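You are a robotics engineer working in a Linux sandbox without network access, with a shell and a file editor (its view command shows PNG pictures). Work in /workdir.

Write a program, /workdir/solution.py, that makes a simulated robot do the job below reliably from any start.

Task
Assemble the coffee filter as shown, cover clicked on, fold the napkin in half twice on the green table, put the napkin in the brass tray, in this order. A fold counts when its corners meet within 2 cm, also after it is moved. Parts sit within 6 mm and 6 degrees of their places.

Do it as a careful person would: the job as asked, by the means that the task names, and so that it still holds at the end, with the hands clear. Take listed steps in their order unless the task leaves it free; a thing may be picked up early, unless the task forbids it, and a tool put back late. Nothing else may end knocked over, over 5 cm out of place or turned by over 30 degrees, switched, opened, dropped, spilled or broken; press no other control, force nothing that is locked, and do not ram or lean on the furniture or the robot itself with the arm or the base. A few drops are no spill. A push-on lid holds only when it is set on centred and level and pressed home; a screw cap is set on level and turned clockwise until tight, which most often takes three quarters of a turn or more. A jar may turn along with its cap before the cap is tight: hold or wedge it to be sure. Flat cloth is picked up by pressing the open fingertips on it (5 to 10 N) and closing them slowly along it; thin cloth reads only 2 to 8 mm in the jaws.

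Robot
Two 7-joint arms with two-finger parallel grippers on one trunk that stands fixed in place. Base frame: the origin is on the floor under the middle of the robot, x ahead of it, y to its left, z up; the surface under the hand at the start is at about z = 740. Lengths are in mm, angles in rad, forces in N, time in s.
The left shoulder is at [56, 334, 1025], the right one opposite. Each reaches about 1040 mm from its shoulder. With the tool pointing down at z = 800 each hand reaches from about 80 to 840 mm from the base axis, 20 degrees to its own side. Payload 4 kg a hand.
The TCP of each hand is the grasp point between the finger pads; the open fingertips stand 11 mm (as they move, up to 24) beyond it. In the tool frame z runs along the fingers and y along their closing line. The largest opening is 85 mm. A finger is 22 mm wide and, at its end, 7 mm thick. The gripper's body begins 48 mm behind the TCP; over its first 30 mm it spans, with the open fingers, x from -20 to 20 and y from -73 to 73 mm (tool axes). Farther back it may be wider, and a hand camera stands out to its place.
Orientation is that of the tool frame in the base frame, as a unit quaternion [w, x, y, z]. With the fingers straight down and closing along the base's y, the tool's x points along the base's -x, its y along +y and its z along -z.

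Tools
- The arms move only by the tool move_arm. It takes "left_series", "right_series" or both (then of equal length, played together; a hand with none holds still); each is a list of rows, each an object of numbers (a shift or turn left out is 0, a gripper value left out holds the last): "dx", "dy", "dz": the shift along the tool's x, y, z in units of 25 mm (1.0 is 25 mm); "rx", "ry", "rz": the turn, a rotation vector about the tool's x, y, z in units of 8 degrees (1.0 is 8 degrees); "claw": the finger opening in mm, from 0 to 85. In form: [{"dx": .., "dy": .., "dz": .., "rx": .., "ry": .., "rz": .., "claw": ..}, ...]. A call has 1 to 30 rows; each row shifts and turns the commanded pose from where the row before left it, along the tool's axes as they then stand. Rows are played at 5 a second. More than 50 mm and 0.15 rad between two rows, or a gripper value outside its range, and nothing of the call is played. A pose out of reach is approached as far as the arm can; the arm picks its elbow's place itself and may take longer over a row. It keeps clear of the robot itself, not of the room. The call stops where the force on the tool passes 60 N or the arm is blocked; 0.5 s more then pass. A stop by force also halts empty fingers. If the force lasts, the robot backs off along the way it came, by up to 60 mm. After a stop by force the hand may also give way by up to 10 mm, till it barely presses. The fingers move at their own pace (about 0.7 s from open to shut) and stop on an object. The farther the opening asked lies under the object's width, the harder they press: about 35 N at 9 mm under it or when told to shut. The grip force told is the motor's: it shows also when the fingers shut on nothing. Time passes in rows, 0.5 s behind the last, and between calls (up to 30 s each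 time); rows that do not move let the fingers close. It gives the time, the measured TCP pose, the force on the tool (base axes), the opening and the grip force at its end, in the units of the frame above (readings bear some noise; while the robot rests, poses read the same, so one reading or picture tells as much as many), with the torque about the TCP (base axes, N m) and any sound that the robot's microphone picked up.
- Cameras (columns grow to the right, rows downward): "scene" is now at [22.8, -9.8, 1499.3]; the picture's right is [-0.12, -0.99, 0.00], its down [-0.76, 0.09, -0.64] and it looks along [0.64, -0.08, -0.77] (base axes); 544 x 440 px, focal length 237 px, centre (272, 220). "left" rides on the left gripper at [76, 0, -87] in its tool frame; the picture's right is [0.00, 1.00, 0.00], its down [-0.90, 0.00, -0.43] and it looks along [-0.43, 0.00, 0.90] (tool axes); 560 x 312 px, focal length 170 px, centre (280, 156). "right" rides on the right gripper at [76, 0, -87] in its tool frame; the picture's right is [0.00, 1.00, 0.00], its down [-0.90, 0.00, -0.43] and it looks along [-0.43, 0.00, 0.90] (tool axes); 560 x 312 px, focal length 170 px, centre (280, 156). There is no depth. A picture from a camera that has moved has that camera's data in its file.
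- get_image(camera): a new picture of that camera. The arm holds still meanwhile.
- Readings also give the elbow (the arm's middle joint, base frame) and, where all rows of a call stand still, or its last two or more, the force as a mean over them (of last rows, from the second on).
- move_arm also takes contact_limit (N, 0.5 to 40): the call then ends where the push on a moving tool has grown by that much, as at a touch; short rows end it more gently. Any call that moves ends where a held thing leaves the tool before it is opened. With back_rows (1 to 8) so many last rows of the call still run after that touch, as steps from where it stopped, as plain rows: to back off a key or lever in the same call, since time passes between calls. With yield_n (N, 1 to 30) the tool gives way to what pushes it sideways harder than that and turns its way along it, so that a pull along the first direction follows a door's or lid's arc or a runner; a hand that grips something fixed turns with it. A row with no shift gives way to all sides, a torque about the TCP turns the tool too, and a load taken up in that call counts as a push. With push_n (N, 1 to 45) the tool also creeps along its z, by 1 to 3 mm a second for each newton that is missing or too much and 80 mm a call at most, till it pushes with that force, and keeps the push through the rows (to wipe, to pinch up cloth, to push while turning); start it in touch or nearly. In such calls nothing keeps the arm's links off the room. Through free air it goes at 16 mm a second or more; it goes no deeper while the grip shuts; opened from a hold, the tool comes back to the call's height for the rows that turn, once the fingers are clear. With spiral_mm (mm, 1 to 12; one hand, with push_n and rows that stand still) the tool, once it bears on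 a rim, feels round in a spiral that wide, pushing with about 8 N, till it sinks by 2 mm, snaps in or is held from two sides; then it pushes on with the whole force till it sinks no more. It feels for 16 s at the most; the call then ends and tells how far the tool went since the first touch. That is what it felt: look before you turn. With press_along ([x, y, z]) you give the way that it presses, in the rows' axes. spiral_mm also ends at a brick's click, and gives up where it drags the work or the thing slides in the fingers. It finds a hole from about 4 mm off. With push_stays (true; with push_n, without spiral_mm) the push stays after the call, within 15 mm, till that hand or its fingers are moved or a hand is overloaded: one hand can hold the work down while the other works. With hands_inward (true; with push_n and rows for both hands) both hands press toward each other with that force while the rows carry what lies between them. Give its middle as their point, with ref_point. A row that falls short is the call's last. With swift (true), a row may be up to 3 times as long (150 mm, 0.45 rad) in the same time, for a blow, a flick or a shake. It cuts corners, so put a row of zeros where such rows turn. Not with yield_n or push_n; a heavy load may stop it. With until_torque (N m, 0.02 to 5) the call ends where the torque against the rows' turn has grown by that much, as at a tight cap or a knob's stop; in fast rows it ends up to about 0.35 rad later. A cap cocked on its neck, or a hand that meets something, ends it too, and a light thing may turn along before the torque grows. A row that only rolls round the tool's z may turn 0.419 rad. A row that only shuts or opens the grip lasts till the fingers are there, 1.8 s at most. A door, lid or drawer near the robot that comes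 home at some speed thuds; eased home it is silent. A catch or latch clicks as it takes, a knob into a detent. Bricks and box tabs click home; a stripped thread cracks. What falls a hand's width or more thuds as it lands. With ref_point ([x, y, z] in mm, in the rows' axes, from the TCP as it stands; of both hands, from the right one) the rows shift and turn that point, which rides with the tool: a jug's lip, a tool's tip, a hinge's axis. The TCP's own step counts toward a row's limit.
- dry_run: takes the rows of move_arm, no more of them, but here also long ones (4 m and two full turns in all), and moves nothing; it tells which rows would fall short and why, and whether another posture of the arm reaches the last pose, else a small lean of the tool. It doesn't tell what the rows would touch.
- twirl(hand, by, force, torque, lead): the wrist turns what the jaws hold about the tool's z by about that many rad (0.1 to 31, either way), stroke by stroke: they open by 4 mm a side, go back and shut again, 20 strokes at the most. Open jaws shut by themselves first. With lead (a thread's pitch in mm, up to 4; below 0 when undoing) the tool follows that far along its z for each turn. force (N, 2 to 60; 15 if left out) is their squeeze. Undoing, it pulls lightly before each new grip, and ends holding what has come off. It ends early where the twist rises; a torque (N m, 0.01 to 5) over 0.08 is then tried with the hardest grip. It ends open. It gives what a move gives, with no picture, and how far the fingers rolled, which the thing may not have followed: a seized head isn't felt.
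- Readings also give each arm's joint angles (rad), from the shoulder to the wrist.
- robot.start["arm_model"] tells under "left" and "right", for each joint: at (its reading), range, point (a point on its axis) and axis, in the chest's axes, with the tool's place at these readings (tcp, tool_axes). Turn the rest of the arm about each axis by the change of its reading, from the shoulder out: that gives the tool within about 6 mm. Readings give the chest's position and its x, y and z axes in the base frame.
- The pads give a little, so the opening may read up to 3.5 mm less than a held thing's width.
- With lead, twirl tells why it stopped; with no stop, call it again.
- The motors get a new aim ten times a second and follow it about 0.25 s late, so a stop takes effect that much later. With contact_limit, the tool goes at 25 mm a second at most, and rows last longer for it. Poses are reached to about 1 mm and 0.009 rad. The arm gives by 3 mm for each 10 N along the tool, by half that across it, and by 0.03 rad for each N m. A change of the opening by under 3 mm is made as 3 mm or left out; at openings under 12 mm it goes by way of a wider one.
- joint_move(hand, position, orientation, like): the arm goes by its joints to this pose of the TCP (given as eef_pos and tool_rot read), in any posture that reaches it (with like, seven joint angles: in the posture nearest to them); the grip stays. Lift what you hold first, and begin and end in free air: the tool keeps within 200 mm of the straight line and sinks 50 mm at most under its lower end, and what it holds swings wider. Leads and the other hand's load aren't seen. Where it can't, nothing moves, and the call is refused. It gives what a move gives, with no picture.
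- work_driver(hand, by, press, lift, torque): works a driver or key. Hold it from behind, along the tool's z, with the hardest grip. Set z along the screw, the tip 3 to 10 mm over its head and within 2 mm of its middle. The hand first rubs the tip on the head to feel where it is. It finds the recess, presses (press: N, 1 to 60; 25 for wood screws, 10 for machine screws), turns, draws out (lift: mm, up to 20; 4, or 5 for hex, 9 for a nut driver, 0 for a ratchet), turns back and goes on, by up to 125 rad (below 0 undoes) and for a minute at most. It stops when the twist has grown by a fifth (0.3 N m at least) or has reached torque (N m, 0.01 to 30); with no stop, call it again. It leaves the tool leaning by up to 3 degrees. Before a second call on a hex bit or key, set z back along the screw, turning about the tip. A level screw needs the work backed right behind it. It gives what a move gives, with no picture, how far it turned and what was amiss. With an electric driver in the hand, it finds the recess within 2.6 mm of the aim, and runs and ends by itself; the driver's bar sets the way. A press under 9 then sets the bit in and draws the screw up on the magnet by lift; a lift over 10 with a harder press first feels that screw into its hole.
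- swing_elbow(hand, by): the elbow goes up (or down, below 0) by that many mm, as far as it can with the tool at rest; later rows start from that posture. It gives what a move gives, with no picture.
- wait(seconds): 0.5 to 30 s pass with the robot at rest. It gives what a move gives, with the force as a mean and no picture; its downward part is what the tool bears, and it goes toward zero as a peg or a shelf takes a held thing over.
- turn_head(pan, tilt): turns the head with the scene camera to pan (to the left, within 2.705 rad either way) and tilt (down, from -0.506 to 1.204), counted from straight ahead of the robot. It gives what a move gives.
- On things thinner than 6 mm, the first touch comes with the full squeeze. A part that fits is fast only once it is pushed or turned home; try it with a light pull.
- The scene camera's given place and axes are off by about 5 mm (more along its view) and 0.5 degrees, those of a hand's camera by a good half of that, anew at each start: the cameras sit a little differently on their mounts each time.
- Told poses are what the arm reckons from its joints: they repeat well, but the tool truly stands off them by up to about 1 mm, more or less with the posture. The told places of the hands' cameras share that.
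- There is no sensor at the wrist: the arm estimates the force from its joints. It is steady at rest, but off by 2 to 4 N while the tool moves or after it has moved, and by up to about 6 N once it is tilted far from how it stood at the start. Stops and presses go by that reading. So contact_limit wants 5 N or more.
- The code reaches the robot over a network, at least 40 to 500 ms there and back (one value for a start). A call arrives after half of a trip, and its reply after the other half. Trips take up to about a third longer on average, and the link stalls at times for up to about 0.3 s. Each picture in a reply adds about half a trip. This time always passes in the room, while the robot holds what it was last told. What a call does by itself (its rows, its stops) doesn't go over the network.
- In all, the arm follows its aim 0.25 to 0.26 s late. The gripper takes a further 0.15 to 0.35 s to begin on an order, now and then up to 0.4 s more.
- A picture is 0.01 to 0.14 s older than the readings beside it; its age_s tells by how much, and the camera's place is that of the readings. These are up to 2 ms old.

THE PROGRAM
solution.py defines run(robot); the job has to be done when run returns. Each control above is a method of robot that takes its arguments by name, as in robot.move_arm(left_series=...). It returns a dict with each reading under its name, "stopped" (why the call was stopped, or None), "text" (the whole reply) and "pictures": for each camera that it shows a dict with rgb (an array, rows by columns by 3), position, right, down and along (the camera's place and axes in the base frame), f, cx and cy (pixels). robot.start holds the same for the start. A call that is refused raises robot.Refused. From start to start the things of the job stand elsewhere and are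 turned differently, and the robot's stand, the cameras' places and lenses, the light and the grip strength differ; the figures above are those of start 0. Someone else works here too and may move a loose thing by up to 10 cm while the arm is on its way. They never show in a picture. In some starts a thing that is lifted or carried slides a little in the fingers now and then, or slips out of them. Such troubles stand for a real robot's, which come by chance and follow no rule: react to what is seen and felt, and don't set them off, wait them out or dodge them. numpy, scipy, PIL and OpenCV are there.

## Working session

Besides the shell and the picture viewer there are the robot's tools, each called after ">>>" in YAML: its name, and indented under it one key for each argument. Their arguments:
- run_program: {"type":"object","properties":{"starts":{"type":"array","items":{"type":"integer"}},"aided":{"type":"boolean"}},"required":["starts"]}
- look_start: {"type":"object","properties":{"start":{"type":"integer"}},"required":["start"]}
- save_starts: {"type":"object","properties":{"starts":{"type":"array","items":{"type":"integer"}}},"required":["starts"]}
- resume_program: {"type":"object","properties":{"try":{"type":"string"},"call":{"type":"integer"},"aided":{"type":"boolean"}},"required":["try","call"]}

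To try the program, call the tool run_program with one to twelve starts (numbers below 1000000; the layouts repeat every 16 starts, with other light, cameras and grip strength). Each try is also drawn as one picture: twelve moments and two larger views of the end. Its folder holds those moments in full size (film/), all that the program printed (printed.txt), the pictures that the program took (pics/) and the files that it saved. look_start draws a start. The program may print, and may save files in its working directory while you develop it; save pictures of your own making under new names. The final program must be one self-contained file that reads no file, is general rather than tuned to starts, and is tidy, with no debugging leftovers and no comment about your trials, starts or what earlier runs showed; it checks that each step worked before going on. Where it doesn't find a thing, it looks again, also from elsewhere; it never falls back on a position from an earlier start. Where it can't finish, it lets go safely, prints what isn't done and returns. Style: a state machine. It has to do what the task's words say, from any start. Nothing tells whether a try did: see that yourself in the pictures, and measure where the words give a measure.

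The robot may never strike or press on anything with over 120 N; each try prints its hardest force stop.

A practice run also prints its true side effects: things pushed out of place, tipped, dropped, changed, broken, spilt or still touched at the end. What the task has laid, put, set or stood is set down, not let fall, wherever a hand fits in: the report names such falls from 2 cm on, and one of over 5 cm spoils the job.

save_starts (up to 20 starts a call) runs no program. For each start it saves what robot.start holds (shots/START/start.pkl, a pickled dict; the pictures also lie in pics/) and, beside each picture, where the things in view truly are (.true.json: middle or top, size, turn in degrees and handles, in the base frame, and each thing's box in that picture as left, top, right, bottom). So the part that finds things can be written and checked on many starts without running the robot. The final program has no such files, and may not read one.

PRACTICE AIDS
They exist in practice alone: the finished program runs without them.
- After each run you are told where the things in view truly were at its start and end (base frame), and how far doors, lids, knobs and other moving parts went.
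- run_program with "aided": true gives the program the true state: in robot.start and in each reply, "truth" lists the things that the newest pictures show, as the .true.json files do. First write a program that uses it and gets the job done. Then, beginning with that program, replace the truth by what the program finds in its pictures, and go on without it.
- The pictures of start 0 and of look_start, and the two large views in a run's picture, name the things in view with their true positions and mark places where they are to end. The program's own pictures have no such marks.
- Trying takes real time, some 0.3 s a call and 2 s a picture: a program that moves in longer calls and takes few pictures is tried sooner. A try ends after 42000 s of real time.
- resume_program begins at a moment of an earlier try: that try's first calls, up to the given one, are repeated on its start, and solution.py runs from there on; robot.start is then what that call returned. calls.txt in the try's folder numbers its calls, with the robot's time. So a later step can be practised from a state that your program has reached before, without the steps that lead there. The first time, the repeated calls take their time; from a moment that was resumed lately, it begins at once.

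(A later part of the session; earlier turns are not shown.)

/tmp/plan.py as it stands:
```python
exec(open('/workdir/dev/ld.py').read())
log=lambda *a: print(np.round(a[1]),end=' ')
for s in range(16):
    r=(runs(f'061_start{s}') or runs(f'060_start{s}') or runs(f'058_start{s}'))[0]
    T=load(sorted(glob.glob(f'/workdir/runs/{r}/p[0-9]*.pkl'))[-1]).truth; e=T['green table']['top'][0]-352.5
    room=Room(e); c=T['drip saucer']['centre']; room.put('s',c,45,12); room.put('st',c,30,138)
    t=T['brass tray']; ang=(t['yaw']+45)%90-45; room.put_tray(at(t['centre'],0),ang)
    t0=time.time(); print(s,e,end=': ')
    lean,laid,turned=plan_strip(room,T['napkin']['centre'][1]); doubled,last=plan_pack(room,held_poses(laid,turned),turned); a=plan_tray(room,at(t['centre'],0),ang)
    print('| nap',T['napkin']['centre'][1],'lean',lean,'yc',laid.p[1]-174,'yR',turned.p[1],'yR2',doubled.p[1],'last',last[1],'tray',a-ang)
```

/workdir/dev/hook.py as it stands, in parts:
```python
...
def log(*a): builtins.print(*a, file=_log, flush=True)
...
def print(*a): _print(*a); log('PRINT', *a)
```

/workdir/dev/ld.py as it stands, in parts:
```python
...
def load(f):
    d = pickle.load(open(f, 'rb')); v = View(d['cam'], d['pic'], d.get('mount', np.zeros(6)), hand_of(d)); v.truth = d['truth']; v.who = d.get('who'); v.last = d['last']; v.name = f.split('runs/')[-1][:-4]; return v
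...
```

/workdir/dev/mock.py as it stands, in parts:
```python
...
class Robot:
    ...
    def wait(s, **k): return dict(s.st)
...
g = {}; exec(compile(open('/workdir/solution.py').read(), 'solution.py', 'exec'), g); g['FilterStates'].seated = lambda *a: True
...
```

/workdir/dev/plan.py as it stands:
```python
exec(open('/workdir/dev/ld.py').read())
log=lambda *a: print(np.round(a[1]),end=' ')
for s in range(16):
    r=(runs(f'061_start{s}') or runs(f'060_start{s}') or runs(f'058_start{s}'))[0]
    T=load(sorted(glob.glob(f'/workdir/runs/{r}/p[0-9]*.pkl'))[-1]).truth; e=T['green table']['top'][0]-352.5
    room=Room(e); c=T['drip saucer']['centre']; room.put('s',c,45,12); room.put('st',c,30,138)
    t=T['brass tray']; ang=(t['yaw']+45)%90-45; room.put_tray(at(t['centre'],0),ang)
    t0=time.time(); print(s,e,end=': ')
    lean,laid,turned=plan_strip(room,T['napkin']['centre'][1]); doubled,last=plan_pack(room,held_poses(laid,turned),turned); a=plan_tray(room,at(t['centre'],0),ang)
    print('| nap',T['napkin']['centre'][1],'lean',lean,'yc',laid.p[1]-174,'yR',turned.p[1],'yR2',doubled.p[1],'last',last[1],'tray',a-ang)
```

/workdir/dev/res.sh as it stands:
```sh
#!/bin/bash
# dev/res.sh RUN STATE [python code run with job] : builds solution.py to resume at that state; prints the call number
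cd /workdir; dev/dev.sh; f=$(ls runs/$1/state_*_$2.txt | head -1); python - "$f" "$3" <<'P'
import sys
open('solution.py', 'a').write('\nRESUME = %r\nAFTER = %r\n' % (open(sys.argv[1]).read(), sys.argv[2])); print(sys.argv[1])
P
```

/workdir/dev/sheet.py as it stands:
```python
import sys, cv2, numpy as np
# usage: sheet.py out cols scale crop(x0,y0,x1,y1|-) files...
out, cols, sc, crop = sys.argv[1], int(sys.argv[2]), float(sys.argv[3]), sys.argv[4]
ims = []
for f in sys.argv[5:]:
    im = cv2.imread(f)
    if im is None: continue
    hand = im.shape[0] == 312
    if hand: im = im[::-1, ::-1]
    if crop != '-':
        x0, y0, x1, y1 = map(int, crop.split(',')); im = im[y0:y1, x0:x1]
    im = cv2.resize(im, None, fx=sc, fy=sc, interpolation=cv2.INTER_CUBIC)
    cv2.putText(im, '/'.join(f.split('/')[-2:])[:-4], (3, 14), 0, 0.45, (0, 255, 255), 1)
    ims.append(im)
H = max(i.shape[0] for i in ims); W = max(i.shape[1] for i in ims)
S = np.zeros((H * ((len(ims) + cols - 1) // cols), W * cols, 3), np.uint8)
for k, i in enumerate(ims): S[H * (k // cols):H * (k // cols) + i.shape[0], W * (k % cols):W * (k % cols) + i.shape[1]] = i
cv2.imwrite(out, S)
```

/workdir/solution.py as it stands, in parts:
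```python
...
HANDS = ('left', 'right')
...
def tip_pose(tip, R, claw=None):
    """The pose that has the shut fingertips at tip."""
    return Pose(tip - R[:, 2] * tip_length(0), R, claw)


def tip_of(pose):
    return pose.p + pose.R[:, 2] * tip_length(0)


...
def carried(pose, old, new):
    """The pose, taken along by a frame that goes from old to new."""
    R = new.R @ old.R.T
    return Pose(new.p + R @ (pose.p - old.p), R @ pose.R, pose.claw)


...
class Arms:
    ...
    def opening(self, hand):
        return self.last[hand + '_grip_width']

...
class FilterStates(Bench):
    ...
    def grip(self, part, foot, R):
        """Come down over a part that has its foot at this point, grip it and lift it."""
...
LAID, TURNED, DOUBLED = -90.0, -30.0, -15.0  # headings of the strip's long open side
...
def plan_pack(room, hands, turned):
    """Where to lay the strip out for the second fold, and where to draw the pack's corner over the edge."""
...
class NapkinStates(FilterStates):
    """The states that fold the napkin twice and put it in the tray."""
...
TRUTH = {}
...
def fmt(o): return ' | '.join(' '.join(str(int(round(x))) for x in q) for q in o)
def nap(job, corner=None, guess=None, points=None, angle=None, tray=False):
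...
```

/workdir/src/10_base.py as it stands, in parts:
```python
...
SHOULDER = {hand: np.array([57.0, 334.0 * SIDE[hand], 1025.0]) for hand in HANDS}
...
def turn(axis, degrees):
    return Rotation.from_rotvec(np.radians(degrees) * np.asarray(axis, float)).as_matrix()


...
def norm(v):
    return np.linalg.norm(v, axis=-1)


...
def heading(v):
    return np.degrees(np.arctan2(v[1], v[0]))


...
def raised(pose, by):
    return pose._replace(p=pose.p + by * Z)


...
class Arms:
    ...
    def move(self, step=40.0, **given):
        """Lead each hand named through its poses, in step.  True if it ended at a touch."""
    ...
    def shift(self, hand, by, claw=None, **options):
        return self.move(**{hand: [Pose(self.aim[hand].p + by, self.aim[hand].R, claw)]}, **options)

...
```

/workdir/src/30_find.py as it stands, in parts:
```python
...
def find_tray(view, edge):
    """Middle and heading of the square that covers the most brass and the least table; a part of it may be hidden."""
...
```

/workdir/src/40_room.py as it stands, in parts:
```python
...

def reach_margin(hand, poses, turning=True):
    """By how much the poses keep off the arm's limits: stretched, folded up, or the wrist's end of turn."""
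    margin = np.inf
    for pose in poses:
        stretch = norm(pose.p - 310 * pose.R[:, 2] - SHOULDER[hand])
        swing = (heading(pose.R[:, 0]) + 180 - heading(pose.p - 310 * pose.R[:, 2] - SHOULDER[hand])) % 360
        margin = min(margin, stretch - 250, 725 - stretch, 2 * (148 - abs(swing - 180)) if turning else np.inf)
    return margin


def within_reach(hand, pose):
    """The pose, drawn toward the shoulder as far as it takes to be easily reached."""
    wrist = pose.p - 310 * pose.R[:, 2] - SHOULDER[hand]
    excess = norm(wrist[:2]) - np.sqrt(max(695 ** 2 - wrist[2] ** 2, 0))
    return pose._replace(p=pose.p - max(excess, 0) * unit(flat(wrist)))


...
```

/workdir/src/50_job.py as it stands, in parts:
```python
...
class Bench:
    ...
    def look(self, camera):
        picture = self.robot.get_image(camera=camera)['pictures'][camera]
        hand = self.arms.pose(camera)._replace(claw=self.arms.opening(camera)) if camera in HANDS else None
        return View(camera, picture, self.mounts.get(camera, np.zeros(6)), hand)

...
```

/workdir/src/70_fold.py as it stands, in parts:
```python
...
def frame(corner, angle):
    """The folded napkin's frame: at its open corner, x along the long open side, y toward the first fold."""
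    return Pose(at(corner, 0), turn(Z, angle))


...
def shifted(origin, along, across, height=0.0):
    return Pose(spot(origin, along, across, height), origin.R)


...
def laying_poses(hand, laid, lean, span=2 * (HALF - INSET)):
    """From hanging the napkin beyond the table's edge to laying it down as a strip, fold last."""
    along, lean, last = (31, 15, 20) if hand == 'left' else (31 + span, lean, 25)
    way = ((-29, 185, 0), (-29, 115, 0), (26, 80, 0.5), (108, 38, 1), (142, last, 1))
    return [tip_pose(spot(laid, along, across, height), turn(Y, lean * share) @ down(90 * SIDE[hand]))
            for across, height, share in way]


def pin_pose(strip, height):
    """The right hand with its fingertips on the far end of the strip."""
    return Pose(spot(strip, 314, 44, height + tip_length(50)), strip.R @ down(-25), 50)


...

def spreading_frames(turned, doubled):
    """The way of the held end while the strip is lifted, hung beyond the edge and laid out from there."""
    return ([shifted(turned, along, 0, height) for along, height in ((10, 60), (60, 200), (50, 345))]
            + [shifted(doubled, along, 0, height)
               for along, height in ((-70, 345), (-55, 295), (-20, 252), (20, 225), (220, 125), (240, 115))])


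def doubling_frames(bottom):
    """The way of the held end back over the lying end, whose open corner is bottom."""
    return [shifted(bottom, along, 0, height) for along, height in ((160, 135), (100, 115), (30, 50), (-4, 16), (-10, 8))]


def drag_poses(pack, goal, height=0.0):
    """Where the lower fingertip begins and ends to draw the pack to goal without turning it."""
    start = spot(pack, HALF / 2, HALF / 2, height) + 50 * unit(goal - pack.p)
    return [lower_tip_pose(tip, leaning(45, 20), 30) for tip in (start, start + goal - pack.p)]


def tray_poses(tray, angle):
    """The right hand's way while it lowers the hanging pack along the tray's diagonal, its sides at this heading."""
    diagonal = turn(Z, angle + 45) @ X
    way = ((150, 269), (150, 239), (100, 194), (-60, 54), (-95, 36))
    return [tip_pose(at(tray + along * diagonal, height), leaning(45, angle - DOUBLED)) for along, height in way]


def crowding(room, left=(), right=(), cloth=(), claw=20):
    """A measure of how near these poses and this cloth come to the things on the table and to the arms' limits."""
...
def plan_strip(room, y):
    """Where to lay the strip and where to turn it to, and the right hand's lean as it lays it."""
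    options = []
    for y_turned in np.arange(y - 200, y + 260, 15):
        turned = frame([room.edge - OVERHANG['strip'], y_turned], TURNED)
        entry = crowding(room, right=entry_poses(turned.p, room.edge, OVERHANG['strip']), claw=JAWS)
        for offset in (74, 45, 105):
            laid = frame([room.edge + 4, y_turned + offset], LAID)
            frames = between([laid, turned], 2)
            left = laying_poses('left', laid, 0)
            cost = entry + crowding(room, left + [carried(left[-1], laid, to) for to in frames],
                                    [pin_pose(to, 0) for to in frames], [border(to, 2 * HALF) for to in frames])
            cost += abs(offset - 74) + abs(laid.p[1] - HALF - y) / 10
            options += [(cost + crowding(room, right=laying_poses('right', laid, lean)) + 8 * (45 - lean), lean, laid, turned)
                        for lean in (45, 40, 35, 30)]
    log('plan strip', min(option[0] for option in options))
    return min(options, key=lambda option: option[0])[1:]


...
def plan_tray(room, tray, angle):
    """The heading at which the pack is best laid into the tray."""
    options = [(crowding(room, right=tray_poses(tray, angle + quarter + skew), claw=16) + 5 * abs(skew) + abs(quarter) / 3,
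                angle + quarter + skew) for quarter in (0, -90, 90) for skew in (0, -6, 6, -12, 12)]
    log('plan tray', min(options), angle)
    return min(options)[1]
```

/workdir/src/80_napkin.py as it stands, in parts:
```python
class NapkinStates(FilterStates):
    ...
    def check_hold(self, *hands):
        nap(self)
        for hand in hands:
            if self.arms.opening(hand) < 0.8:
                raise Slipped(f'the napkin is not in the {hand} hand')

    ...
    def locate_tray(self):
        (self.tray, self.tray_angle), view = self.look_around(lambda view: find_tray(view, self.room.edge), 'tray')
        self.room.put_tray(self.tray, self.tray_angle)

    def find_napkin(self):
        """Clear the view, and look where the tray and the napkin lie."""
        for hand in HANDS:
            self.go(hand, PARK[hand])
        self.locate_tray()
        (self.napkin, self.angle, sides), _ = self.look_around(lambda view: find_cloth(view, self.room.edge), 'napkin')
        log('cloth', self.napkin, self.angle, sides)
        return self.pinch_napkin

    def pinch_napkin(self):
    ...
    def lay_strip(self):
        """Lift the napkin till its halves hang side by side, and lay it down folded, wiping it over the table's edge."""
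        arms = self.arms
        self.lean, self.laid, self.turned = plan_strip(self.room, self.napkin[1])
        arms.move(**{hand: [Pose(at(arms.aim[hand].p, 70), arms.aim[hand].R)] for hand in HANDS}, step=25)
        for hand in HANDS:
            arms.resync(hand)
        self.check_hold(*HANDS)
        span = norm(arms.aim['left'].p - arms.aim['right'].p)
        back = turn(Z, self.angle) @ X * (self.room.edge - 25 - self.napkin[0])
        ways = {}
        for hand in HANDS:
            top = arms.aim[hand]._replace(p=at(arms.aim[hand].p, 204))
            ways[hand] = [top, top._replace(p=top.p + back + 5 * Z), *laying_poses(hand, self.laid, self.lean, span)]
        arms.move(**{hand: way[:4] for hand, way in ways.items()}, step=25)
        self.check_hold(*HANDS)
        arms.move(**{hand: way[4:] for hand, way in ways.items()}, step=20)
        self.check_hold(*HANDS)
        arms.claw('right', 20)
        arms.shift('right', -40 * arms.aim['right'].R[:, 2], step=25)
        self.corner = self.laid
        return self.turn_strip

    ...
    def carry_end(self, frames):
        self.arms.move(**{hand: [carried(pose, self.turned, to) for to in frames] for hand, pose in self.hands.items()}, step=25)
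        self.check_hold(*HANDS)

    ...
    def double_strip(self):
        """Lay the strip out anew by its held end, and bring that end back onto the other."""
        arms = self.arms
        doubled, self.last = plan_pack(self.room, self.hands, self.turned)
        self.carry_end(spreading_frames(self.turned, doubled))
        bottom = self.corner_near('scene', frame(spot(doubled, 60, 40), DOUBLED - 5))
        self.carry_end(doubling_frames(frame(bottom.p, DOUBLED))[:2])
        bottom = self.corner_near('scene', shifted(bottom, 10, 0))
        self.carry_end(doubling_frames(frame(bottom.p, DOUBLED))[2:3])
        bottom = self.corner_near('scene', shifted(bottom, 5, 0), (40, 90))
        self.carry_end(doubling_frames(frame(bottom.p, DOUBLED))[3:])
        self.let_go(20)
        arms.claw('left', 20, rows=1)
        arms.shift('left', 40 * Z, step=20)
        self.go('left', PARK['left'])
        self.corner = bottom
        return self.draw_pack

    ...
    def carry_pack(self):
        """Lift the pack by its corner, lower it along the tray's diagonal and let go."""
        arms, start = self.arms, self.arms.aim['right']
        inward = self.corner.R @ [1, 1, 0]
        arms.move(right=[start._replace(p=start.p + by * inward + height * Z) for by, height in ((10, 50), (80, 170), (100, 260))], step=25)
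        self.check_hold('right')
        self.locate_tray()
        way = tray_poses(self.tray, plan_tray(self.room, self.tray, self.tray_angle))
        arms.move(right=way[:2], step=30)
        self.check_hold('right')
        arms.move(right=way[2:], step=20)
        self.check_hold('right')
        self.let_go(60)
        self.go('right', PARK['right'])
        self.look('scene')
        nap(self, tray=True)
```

```bash
cd /workdir; cat > dev/nap.sh <<'E'
#!/bin/bash
for r in "$@"; do echo == $r; grep -E "NAP|PRINT|plan (strip|pack|tray)" /workdir/runs/$r/log.txt | grep -v "PRINT [sf][te][at]" | sed -e 's/^NAP //; s/_napkin//; s/in seen frame/SF/; s/:[0-9]*//' | cut -c1-150 | tail -n +${FROM:-1}; done
E
chmod +x dev/nap.sh; FROM=6 dev/nap.sh 063_start12 063_start1 063_start4;  tail -8 runs/063_start4/log.txt | cut -c1-250
```

```text
== 063_start12
lay_strip w [2.0, 2.0] 1 201 2 | 0 -143 2 | 0 -149 1 | 5 194 1 spread 350
turn_strip SF -5 -1 -4 | 337 18 2 | 344 19 1 | 1 3 -5 seen -27 118 ang -32 vs guess 4 -6 spread 350
grip_faces w [2.0, 2.0] -21 118 24 | 266 -47 2 | 272 -49 1 | -16 121 20 spread 338
plan pack 6.807785086403129
double_strip w [2.0, 2.0] 199 67 132 | 29 148 1 | 17 159 1 | 203 72 128 spread 242
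double_strip SF 204 -13 132 | 18 3 1 | 3 9 1 | 206 -7 128 seen 11 151 ang -21 vs guess -16 -6 spread 241
double_strip w [2.0, 2.0] 114 127 133 | 48 140 1 | 34 149 1 | 118 131 129 spread 155
double_strip SF 86 4 133 | 19 -2 1 | 3 3 1 | 88 9 129 seen 30 147 ang -16 vs guess 9 3 spread 155
double_strip w [2.0, 2.0] 64 140 68 | 48 140 1 | 33 149 1 | 68 145 64 spread 74
double_strip SF 36 4 68 | 20 0 1 | 3 5 1 | 38 9 64 seen 29 145 ang -14 vs guess -5 -2 spread 74
double_strip w [2.0, 2.0] 25 149 26 | 42 141 1 | 28 150 1 | 29 154 22 spread 31
draw_pack SF 1 -1 1 | 25 2 1 | 9 7 1 | 7 4 1 seen 17 147 ang -17 vs guess -12 -1 spread 24
grip_pack SF -2 3 -2 | 21 4 1 | 6 10 -1 | 4 7 -1 seen -28 98 ang -17 vs guess None spread 23
grip_faces w [85.2, 2.4] -26 101 19 | -3 94 1 | -16 107 11 | -20 103 16 spread 30
carry_pack w [85.2, 2.4] 98 168 279 | 58 98 9 | 108 174 271 | 105 170 275 spread 281
plan tray (np.float64(74.43894876858471), np.float64(1.5)) 1.5
carry_pack w [85.2, 2.4] 322 -233 251 | 260 -298 5 | 330 -224 243 | 328 -229 247 spread 261
carry_pack w [85.2, 2.4] 153 -411 47 | 227 -369 5 | 161 -402 40 | 159 -406 44 spread 94
END -80 -85 5 | 3 -39 5 | -75 -64 5 | -76 -74 5 spread 95 top 51.0
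== 063_start1
lay_strip w [2.0, 2.5] 3 142 1 | 2 -202 2 | 4 -207 1 | 6 133 1 spread 349
turn_strip SF -8 -4 -3 | 335 13 2 | 340 15 1 | -3 3 -4 seen -25 61 ang -32 vs guess 5 -2 spread 348
grip_faces w [2.0, 2.0] -24 61 24 | 265 -104 2 | 272 -105 1 | -18 66 18 spread 340
plan pack 8.63368678982242
double_strip w [2.0, 2.0] 192 24 132 | 39 107 1 | 24 142 1 | 196 31 126 spread 243
double_strip SF 203 -12 132 | 30 4 1 | 2 30 1 | 204 -4 127 seen 9 116 ang -23 vs guess -20 0 spread 242
double_strip w [2.0, 2.0] 106 90 133 | 62 99 1 | 39 130 1 | 111 97 127 spread 153
double_strip SF 80 -8 133 | 36 -17 1 | 3 3 1 | 82 1 127 seen 35 129 ang -23 vs guess 8 22 spread 153
double_strip w [2.0, 2.0] 64 121 67 | 62 99 1 | 40 130 1 | 69 128 61 spread 70
double_strip SF 29 5 67 | 37 -17 1 | 4 2 1 | 31 12 61 seen 35 130 ang -24 vs guess -5 1 spread 70
double_strip w [2.0, 2.0] 25 133 25 | 62 98 1 | 39 129 1 | 30 140 19 spread 56
draw_pack SF -1 -6 1 | 54 -20 1 | 20 0 1 | 5 -1 2 seen 20 137 ang -23 vs guess -17 1 spread 56
grip_pack SF -2 -5 -10 | 52 -19 1 | 19 0 0 | 5 0 -6 seen -28 56 ang -23 vs guess None spread 56
grip_faces w [85.2, 2.0] -31 55 23 | 13 17 1 | -9 48 -1 | -20 57 20 spread 62
carry_pack w [85.2, 2.0] 100 108 283 | 8 25 15 | -6 51 0 | 110 110 281 spread 309
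PRINT carry_pack the tray was not found
== 063_start4
lay_strip w [2.0, 2.0] -1 170 2 | -6 -175 2 | -3 -182 1 | 4 162 1 spread 352
PRINT lay_strip a pose is out of reach
#174 move_arm 302.6 lay_strip:1211 g:1423  l [335.7, 130.8, 880.1] F[1.0, 0.0, -0.3] w2.0 g20.6 r [335.3, -165.3, 878.7] F[0.1, -0.6, 0.6] w2.0 g20.8
NAP lay_strip:1212 w [2.0, 2.0] -36 171 -35 | -29 -172 -45 | -27 -182 -40 | -17 161 -33 spread 353
#175 move_arm 305.8 lay_strip:1213 g:1423  l [512.7, 131.5, 783.7] F[-0.2, 0.4, 0.6] w2.0 g20.8 r [524.8, -164.8, 782.2] F[-1.4, -0.5, 1.5] w2.0 g20.7
NAP lay_strip:1214 w [2.0, 2.0] -1 170 2 | -6 -175 2 | -3 -182 1 | 4 162 1 spread 352
#176 move_arm 307.9 lay_strip:1215 g:1423  r [525.0, -164.9, 782.4] F[-1.1, -0.7, 1.8] w20.1 g0.1
#177 move_arm 309.1 lay_strip:1216 g:1423  r [541.0, -164.3, 800.0] F[-0.1, 0.3, 1.0] w20.1 g0.0
    | right hand out of reach, approached as far as the arm can: row 2 (row 2: joint 6 at its end (1 is at the shoulder); short by 16.0 mm and 0.017 rad)
PRINT lay_strip: a pose is out of reach
```

```bash
cd /workdir; python - <<'E'
import pickle
d=pickle.load(open('shots/0/start.pkl','rb')); print([j['range'] for j in d['arm_model']['right']['joints']] if 'joints' in d['arm_model']['right'] else d['arm_model']['right'].keys())
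s=open('src/70_fold.py').read()
a=s.index("def spreading_frames"); b=s.index("def drag_poses")
s=s[:a]+'''def spreading_frames(turned, doubled):
    """The way of the held end while the strip is lifted, hung beyond the table's edge and laid out from there."""
    hanging = frame(doubled.p - 22 * X, 0)
    return ([shifted(turned, along, 0, height) for along, height in ((10, 60), (60, 200), (50, 345))]
            + [raised(hanging, height) for height in (345, 335, 240)]
            + [shifted(doubled, along, 0, height) for along, height in ((30, 215), (220, 125), (240, 115))])


def doubling_frames(bottom):
    """The way of the held end back over the lying end, whose open corner is bottom."""
    return [shifted(bottom, along, 3, height) for along, height in ((160, 135), (100, 115), (35, 50), (7, 16), (2, 8))]


'''+s[b:]
s=s.replace("""            options += [(cost + crowding(room, right=laying_poses('right', laid, lean)) + 8 * (45 - lean), lean, laid, turned)
                        for lean in (45, 40, 35, 30)]""","""            for lean in (45, 40, 35, 30, 25):
                right = laying_poses('right', laid, lean)
                options.append((cost + crowding(room, right=right + [withdrawn(right[-1])]) + 8 * (45 - lean), lean, laid, turned))""")
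s=s.replace("def pin_pose(","""def withdrawn(pose):
    return pose._replace(p=pose.p - 25 * pose.R[:, 2])


def pin_pose(""")
open('src/70_fold.py','w').write(s)
s=open('src/80_napkin.py').read()
s=s.replace("arms.shift('right', -40 * arms.aim['right'].R[:, 2], step=25)","arms.move(right=[withdrawn(arms.aim['right'])], step=25)")
s=s.replace("""        self.carry_end(spreading_frames(self.turned, doubled))
""","""        frames = spreading_frames(self.turned, doubled)
        self.carry_end(frames[:4])
        self.carry_end(frames[4:6])
        self.carry_end(frames[6:])
""")
s=s.replace("""        self.locate_tray()
        way = tray_poses(self.tray, plan_tray(self.room, self.tray, self.tray_angle))
        arms.move(right=way[:2], step=30)
        self.check_hold('right')
""","""        way = tray_poses(self.tray, plan_tray(self.room, self.tray, self.tray_angle))
        arms.move(right=way[:1], step=30)
        self.check_hold('right')
        for camera in ('right', 'scene'):
            log('tray again', find_tray(self.look(camera), self.room.edge), self.tray)
        arms.move(right=way[1:2], step=30)
""")
open('src/80_napkin.py','w').write(s)
s=open('src/40_room.py').read()
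a=s.index("def reach_margin"); b=s.index("def within_reach")
s=s[:a]+'''def reach_margin(hand, poses, turning=True):
    """By how much the poses keep off the arm's limits: stretched, folded up, the wrist's ends of bend and of turn."""
    margin = np.inf
    for pose in poses:
        wrist = pose.p - 310 * pose.R[:, 2] - SHOULDER[hand]
        stretch = norm(wrist)
        forearm = np.arccos(np.clip((stretch ** 2 + 314 ** 2 - 421 ** 2) / (2 * 314 * stretch), -1, 1))
        bend = np.degrees(np.arccos(wrist @ pose.R[:, 2] / stretch) - forearm)
        swing = (heading(pose.R[:, 0]) + 180 - heading(wrist)) % 360
        margin = min(margin, stretch - 250, 725 - stretch, 3 * (114 - bend), 2 * (148 - abs(swing - 180)) if turning else np.inf)
    return margin


'''+s[b:]
open('src/40_room.py','w').write(s)
E
python dev/plan.py | cut -c1-120; dev/res.sh 063_start1 double_strip
```

```text
dict_keys(['at', 'range', 'point', 'axis', 'slides', 'tcp', 'tool_axes'])
0 360.5: 46.0 6.0 [104. -67.] | nap -95.0 lean 40 yc -155.0 yR -55.0 yR2 -135.0 last -165.0 tray -90.0
1 260.5: 3.0 8.0 [229.  -8.] | nap -62.0 lean 45 yc -32.0 yR 68.0 yR2 93.0 last 63.0 tray -12.0
2 209.5: 0.0 76.0 [74. -7.] | nap 22.0 lean 45 yc 22.0 yR 122.0 yR2 57.0 last 102.0 tray 0.0
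3 409.5: 122.0 6.0 [104. -61.] | nap 38.0 lean 30 yc 23.0 yR 123.0 yR2 43.0 last 13.0 tray -90.0
4 359.5: 41.0 2.0 [211. -88.] | nap -9.0 lean 40 yc -9.0 yR 91.0 yR2 56.0 last 26.0 tray -90.0
5 410.5: 105.0 2.0 [104. -76.] | nap -12.0 lean 35 yc -102.0 yR -2.0 yR2 -37.0 last -67.0 tray -90.0
6 209.5: 4.0 17.0 [74. -8.] | nap 67.0 lean 45 yc 22.0 yR 122.0 yR2 117.0 last 102.0 tray 0.0
7 259.5: 58.0 22.0 [148.  -2.] | nap 80.0 lean 45 yc 66.0 yR 135.0 yR2 70.0 last 55.0 tray 0.0
8 309.5: 3.0 2.0 [ 74. -24.] | nap 89.0 lean 45 yc 59.0 yR 159.0 yR2 124.0 last 94.0 tray 0.0
9 309.5: 0.0 2.0 [74. -1.] | nap 23.0 lean 45 yc 23.0 yR 123.0 yR2 88.0 last 58.0 tray 0.0
10 359.5: 80.0 3.0 [ 78. -22.] | nap 74.0 lean 35 yc 74.0 yR 174.0 yR2 124.0 last 94.0 tray 0.0
11 309.5: 34.0 61.0 [ 74. -15.] | nap -63.0 lean 45 yc -47.0 yR 22.0 yR2 -43.0 last -13.0 tray 0.0
12 209.5: 0.0 7.0 [74.  1.] | nap 27.0 lean 45 yc 27.0 yR 127.0 yR2 137.0 last 107.0 tray 0.0
13 360.5: 78.0 3.0 [ 104. -120.] | nap -51.0 lean 40 yc -95.0 yR -26.0 yR2 -76.0 last -106.0 tray -90.0
14 359.5: 80.0 2.0 [ 104. -104.] | nap 88.0 lean 35 yc 88.0 yR 188.0 yR2 153.0 last 123.0 tray -90.0
15 359.5: 80.0 2.0 [ 74. -10.] | nap 79.0 lean 35 yc 79.0 yR 179.0 yR2 144.0 last 114.0 tray 0.0
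runs/063_start1/state_120_double_strip.txt
```

```bash
cd /workdir; python -c "
import pickle; print(pickle.load(open('shots/0/start.pkl','rb'))['arm_model']['right']['range'])"; sed -n '119,122p' runs/063_start1/calls.txt | cut -c1-100; grep -E "^#1(19|20|21) " runs/063_start1/log.txt | cut -c1-80;  python dev/mock.py 063_start1 2>&1 | tail -3; tail -2 /tmp/mock/log.txt | cut -c1-100
```

```text
[[-3.05433, 3.05433], [-2.19911, 2.19911], [-3.05433, 3.05433], [0.03491, 2.53073], [-3.05433, 3.05433], [-2.04204, 2.04204], [-3.05433, 3.05433]]
119 214.2 s move_arm
120 214.5 s get_image
121 222.3 s move_arm
122 225.4 s move_arm
#119 move_arm 214.2 grip_faces:1245 grip_strip:1263  r [246.2, 59.1, 765.0] F[2.
#120 PIC right grip_faces:1247 grip_strip:1263
#121 move_arm 222.3 carry_end:1258 double_strip:1272  l [284.6, 224.5, 1007.0] F
#38 PIC scene carry_pack:1337 g:1437
NAP END -202 580 1 | -236 238 1 | 103 197 1 | 137 539 1 spread 489 top 2.0
```

>>> resume_program:
  try: "063_start1"
  call: 120
  aided: true

```text
start 1: the program ran to its end; ended at 286 s after 40 calls; force stops 0; side effects: none; picture: runs/064_start1/film.png
truly, at the start (base frame, mm): drip saucer middle [499.0, 452.0, 746.0], turned -81.0 degrees; filter pot middle [516.0, 212.0, 770.0], turned 29.0 degrees; coffee chamber middle [422.0, 184.0, 773.0], turned 107.0 degrees; plunger middle [626.0, 241.0, 756.0], turned 11.0 degrees; filter cover middle [482.0, 338.0, 752.0], turned -74.0 degrees; napkin middle [467.0, -62.0, 740.0], its own corners [[297.0, 121.0, 741.0], [287.0, -222.0, 741.0], [628.0, -239.0, 741.0], [638.0, 104.0, 741.0]], 100% lying open; green table top [613.0, -50.0, 740.0], turned -90.0 degrees; tray top [539.0, -443.0, 744.0], turned -86.0 degrees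; leaflet middle [793.0, 295.0, 873.0], turned -96.0 degrees
truly, at the end (base frame, mm): drip saucer middle [499.0, 452.0, 746.0], turned -81.0 degrees; filter pot middle [500.0, 452.0, 773.0], turned 29.0 degrees; coffee chamber middle [500.0, 452.0, 828.0], turned 107.0 degrees; plunger middle [499.0, 452.0, 843.0], turned 11.0 degrees; filter cover middle [500.0, 452.0, 865.0], turned -74.0 degrees; napkin middle [564.0, -440.0, 755.0], its own corners [[459.0, -528.0, 745.0], [563.0, -482.0, 744.0], [466.0, -521.0, 745.0], [468.0, -525.0, 745.0]], 24% lying open; green table top [613.0, -50.0, 740.0], turned -90.0 degrees; tray top [539.0, -443.0, 744.0], turned -86.0 degrees; brass tray middle [539.0, -443.0, 751.0], turned -86.0 degrees; cooling bowl middle [770.0, -420.0, 759.0], turned 90.0 degrees
```

```bash
cd /workdir; r=$(ls runs | tail -1); dev/nap.sh $r; grep "tray " runs/$r/log.txt | cut -c1-140
```

```text
== 064_start1
plan pack 8.633687172405146
double_strip w [2.0, 2.0] -61 87 361 | -45 126 56 | -45 143 44 | -58 94 355 spread 322
double_strip w [2.0, 2.0] -62 86 256 | -39 133 -48 | -37 147 -61 | -59 94 250 spread 323
double_strip w [2.0, 2.0] 193 24 132 | 33 116 1 | 23 133 1 | 198 31 126 spread 240
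double_strip SF 202 -17 132 | 19 4 1 | 3 15 1 | 204 -8 126 seen 14 120 ang -23 vs guess -17 5 spread 240
double_strip w [2.0, 2.0] 112 98 131 | 60 105 1 | 45 119 1 | 117 105 126 spread 147
double_strip SF 72 7 131 | 22 -6 1 | 2 2 1 | 75 14 126 seen 42 118 ang -22 vs guess 16 10 spread 147
double_strip w [2.0, 2.0] 77 113 66 | 60 105 1 | 45 119 1 | 82 119 60 spread 72
double_strip SF 36 10 66 | 22 -1 1 | 3 8 1 | 39 18 60 seen 39 113 ang -17 vs guess -5 -6 spread 72
double_strip w [2.0, 2.0] 43 115 25 | 59 104 1 | 45 117 1 | 48 122 19 spread 30
draw_pack SF 0 -3 1 | 21 -3 1 | 2 5 1 | 5 4 1 seen 39 114 ang -20 vs guess -1 2 spread 21
grip_pack SF 0 0 -5 | 20 -1 1 | 3 8 -4 | 5 6 -3 seen -28 56 ang -20 vs guess None spread 20
grip_faces w [85.2, 2.5] -25 56 26 | -6 42 1 | -19 63 19 | -18 61 21 spread 34
carry_pack w [85.2, 2.5] 103 115 283 | 43 58 1 | 108 121 276 | 110 119 279 spread 293
plan tray (np.float64(232.04365882476455), np.float64(-7.5)) 4.5
carry_pack w [85.2, 2.5] 390 -366 287 | 356 -467 6 | 395 -359 279 | 397 -361 282 spread 300
carry_pack w [85.2, 2.5] 196 -515 53 | 302 -482 5 | 201 -509 46 | 203 -511 48 spread 120
END -86 -79 5 | 21 -41 4 | -78 -73 5 | -77 -77 5 spread 113 top 52.0
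plan tray (np.float64(232.04365882476455), np.float64(-7.5)) 4.5
tray share 0.6134144
tray again (array([ 537.40967984, -443.31168875,  740.        ]), np.float64(4.5)) [ 539.552749 -440.802477  740.      ]
tray share 0.8993238
tray again (array([ 538.17121989, -440.24247766,  740.        ]), np.float64(4.5)) [ 539.552749 -440.802477  740.      ]
```

```bash
cd /workdir
cat > dev/x1.py <<'E'

def offs(job, tag):
    job.robot.wait(seconds=0.8); O = np.array(TRUTH['napkin']['own_corners'])
    log('NAP', tag, 'A', fmt([O[0] - O[3]]), ' B', fmt([O[1] - O[2]]), ' B2-A3', fmt([O[2] - O[3]]), [job.arms.opening(h) for h in HANDS])
def double_strip(self):
    arms = self.arms
    doubled, self.last = plan_pack(self.room, self.hands, self.turned); fr = spreading_frames(self.turned, doubled)
    for k in range(4):
        arms.move(**{h: [carried(p, self.turned, fr[k])] for h, p in self.hands.items()}, step=25); offs(self, 'lift%d' % k)
    base = dict(arms.aim); self.look('scene'); self.look('right'); self.look('left')
    def var(tag, h, by=(0, 0, 0), axis=Z, deg=0):
        R = turn(axis, deg) @ base[h].R; g = dict(base); g[h] = tip_pose(tip_of(base[h]) + by, R)
        try: arms.move(**{k: [v] for k, v in g.items()}, step=10); offs(self, tag)
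        except Trouble as e: log('NAP', tag, e)
    var('left down 20', 'left', (0, 0, -20)); var('left down 40', 'left', (0, 0, -40)); var('base', 'left')
    var('left closer 15', 'left', (0, -15, 0)); var('left apart 10', 'left', (0, 10, 0)); var('base', 'left')
    var('left lean +25', 'left', axis=X, deg=-25); var('base', 'left')
    var('left pitch 35', 'left', axis=Y, deg=35); var('base', 'left')
    var('right pitch 35', 'right', axis=Y, deg=35); var('base', 'left')
    var('right lean 65', 'right', axis=X, deg=20); var('right yaw 25', 'right', axis=Z, deg=25); var('base', 'left')
NapkinStates.double_strip = double_strip
E
dev/res.sh 063_start1 double_strip; cat dev/x1.py >> solution.py; python dev/mock.py 063_start1 2>&1 | tail -3; tail -2 /tmp/mock/log.txt | cut -c1-100
```

```text
runs/063_start1/state_120_double_strip.txt
#42 wait 0.0 offs:1456 var:1466 {'seconds': 0.8}
NAP base A -341 17 0  B -341 17 0  B2-A3 -10 -343 0 [85.2, 85.2]
```

>>> resume_program:
  try: "063_start1"
  call: 120
  aided: true

```text
start 1: the program ran to its end; ended at 275 s after 42 calls; force stops 0; side effects: cf napkin is still touched; picture: runs/065_start1/film.png
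truly, at the start (base frame, mm): drip saucer middle [499.0, 452.0, 746.0], turned -81.0 degrees; filter pot middle [516.0, 212.0, 770.0], turned 29.0 degrees; coffee chamber middle [422.0, 184.0, 773.0], turned 107.0 degrees; plunger middle [626.0, 241.0, 756.0], turned 11.0 degrees; filter cover middle [482.0, 338.0, 752.0], turned -74.0 degrees; napkin middle [467.0, -62.0, 740.0], its own corners [[297.0, 121.0, 741.0], [287.0, -222.0, 741.0], [628.0, -239.0, 741.0], [638.0, 104.0, 741.0]], 100% lying open; green table top [613.0, -50.0, 740.0], turned -90.0 degrees; tray top [539.0, -443.0, 744.0], turned -86.0 degrees; leaflet middle [793.0, 295.0, 873.0], turned -96.0 degrees
truly, at the end (base frame, mm): drip saucer middle [499.0, 452.0, 746.0], turned -81.0 degrees; filter pot middle [500.0, 452.0, 773.0], turned 29.0 degrees; filter cover middle [500.0, 452.0, 865.0], turned -74.0 degrees; napkin middle [245.0, 180.0, 963.0], its own corners [[199.0, 87.0, 1102.0], [235.0, 122.0, 795.0], [235.0, 139.0, 783.0], [203.0, 94.0, 1096.0]], 10% lying open; tray top [539.0, -443.0, 744.0], turned -86.0 degrees
```

```bash
cd /workdir; r=$(ls runs | tail -1); dev/nap.sh $r; python dev/sheet.py /tmp/s.png 3 0.8 - $(ls runs/$r/p0*.png | tail -3)
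```

```text
== 065_start1
plan pack 8.633687172405146
lift0 A -6 -5 6  B -6 1 1  B2-A3 276 -162 -69 [2.0, 2.0]
lift1 A -6 -5 5  B -6 1 1  B2-A3 161 -91 -210 [2.0, 2.0]
lift2 A -6 -5 6  B -6 -17 12  B2-A3 46 25 -312 [2.0, 2.0]
lift3 A -3 -7 6  B 1 -17 12  B2-A3 35 44 -312 [2.0, 2.0]
left down 20 A -3 -7 6  B -1 -14 15  B2-A3 17 11 -316 [2.0, 2.0]
left down 40 A -4 -8 6  B 11 -16 19  B2-A3 -6 -14 -317 [2.0, 2.0]
base A -3 -7 6  B 1 -14 13  B2-A3 21 53 -312 [2.0, 2.0]
left closer 15 A -3 -7 6  B 2 -15 14  B2-A3 16 49 -313 [2.0, 2.0]
left apart 10 A -4 -8 5  B -3 -14 13  B2-A3 27 51 -312 [2.0, 2.0]
base A -3 -7 6  B -1 -14 13  B2-A3 22 51 -312 [2.0, 2.0]
left lean +25 A -3 -7 6  B -3 -14 13  B2-A3 18 44 -313 [2.0, 2.0]
base A -3 -7 6  B -3 -13 12  B2-A3 27 47 -312 [2.0, 2.0]
left pitch 35 A -3 -7 6  B -2 -11 16  B2-A3 13 17 -317 [2.0, 2.0]
base A -3 -7 6  B -3 -13 13  B2-A3 27 50 -312 [2.0, 2.0]
right pitch 35 A 1 -8 6  B 4 -11 6  B2-A3 38 76 -318 [2.0, 2.0]
base A -3 -8 6  B 0 -16 11  B2-A3 33 46 -312 [2.0, 2.0]
right lean 65 A -3 -10 3  B -5 -23 13  B2-A3 38 59 -312 [2.0, 2.0]
right yaw 25 A 0 -9 6  B -4 -19 13  B2-A3 29 43 -313 [2.0, 2.0]
base A -4 -7 6  B 0 -17 12  B2-A3 32 45 -313 [2.0, 2.0]
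```

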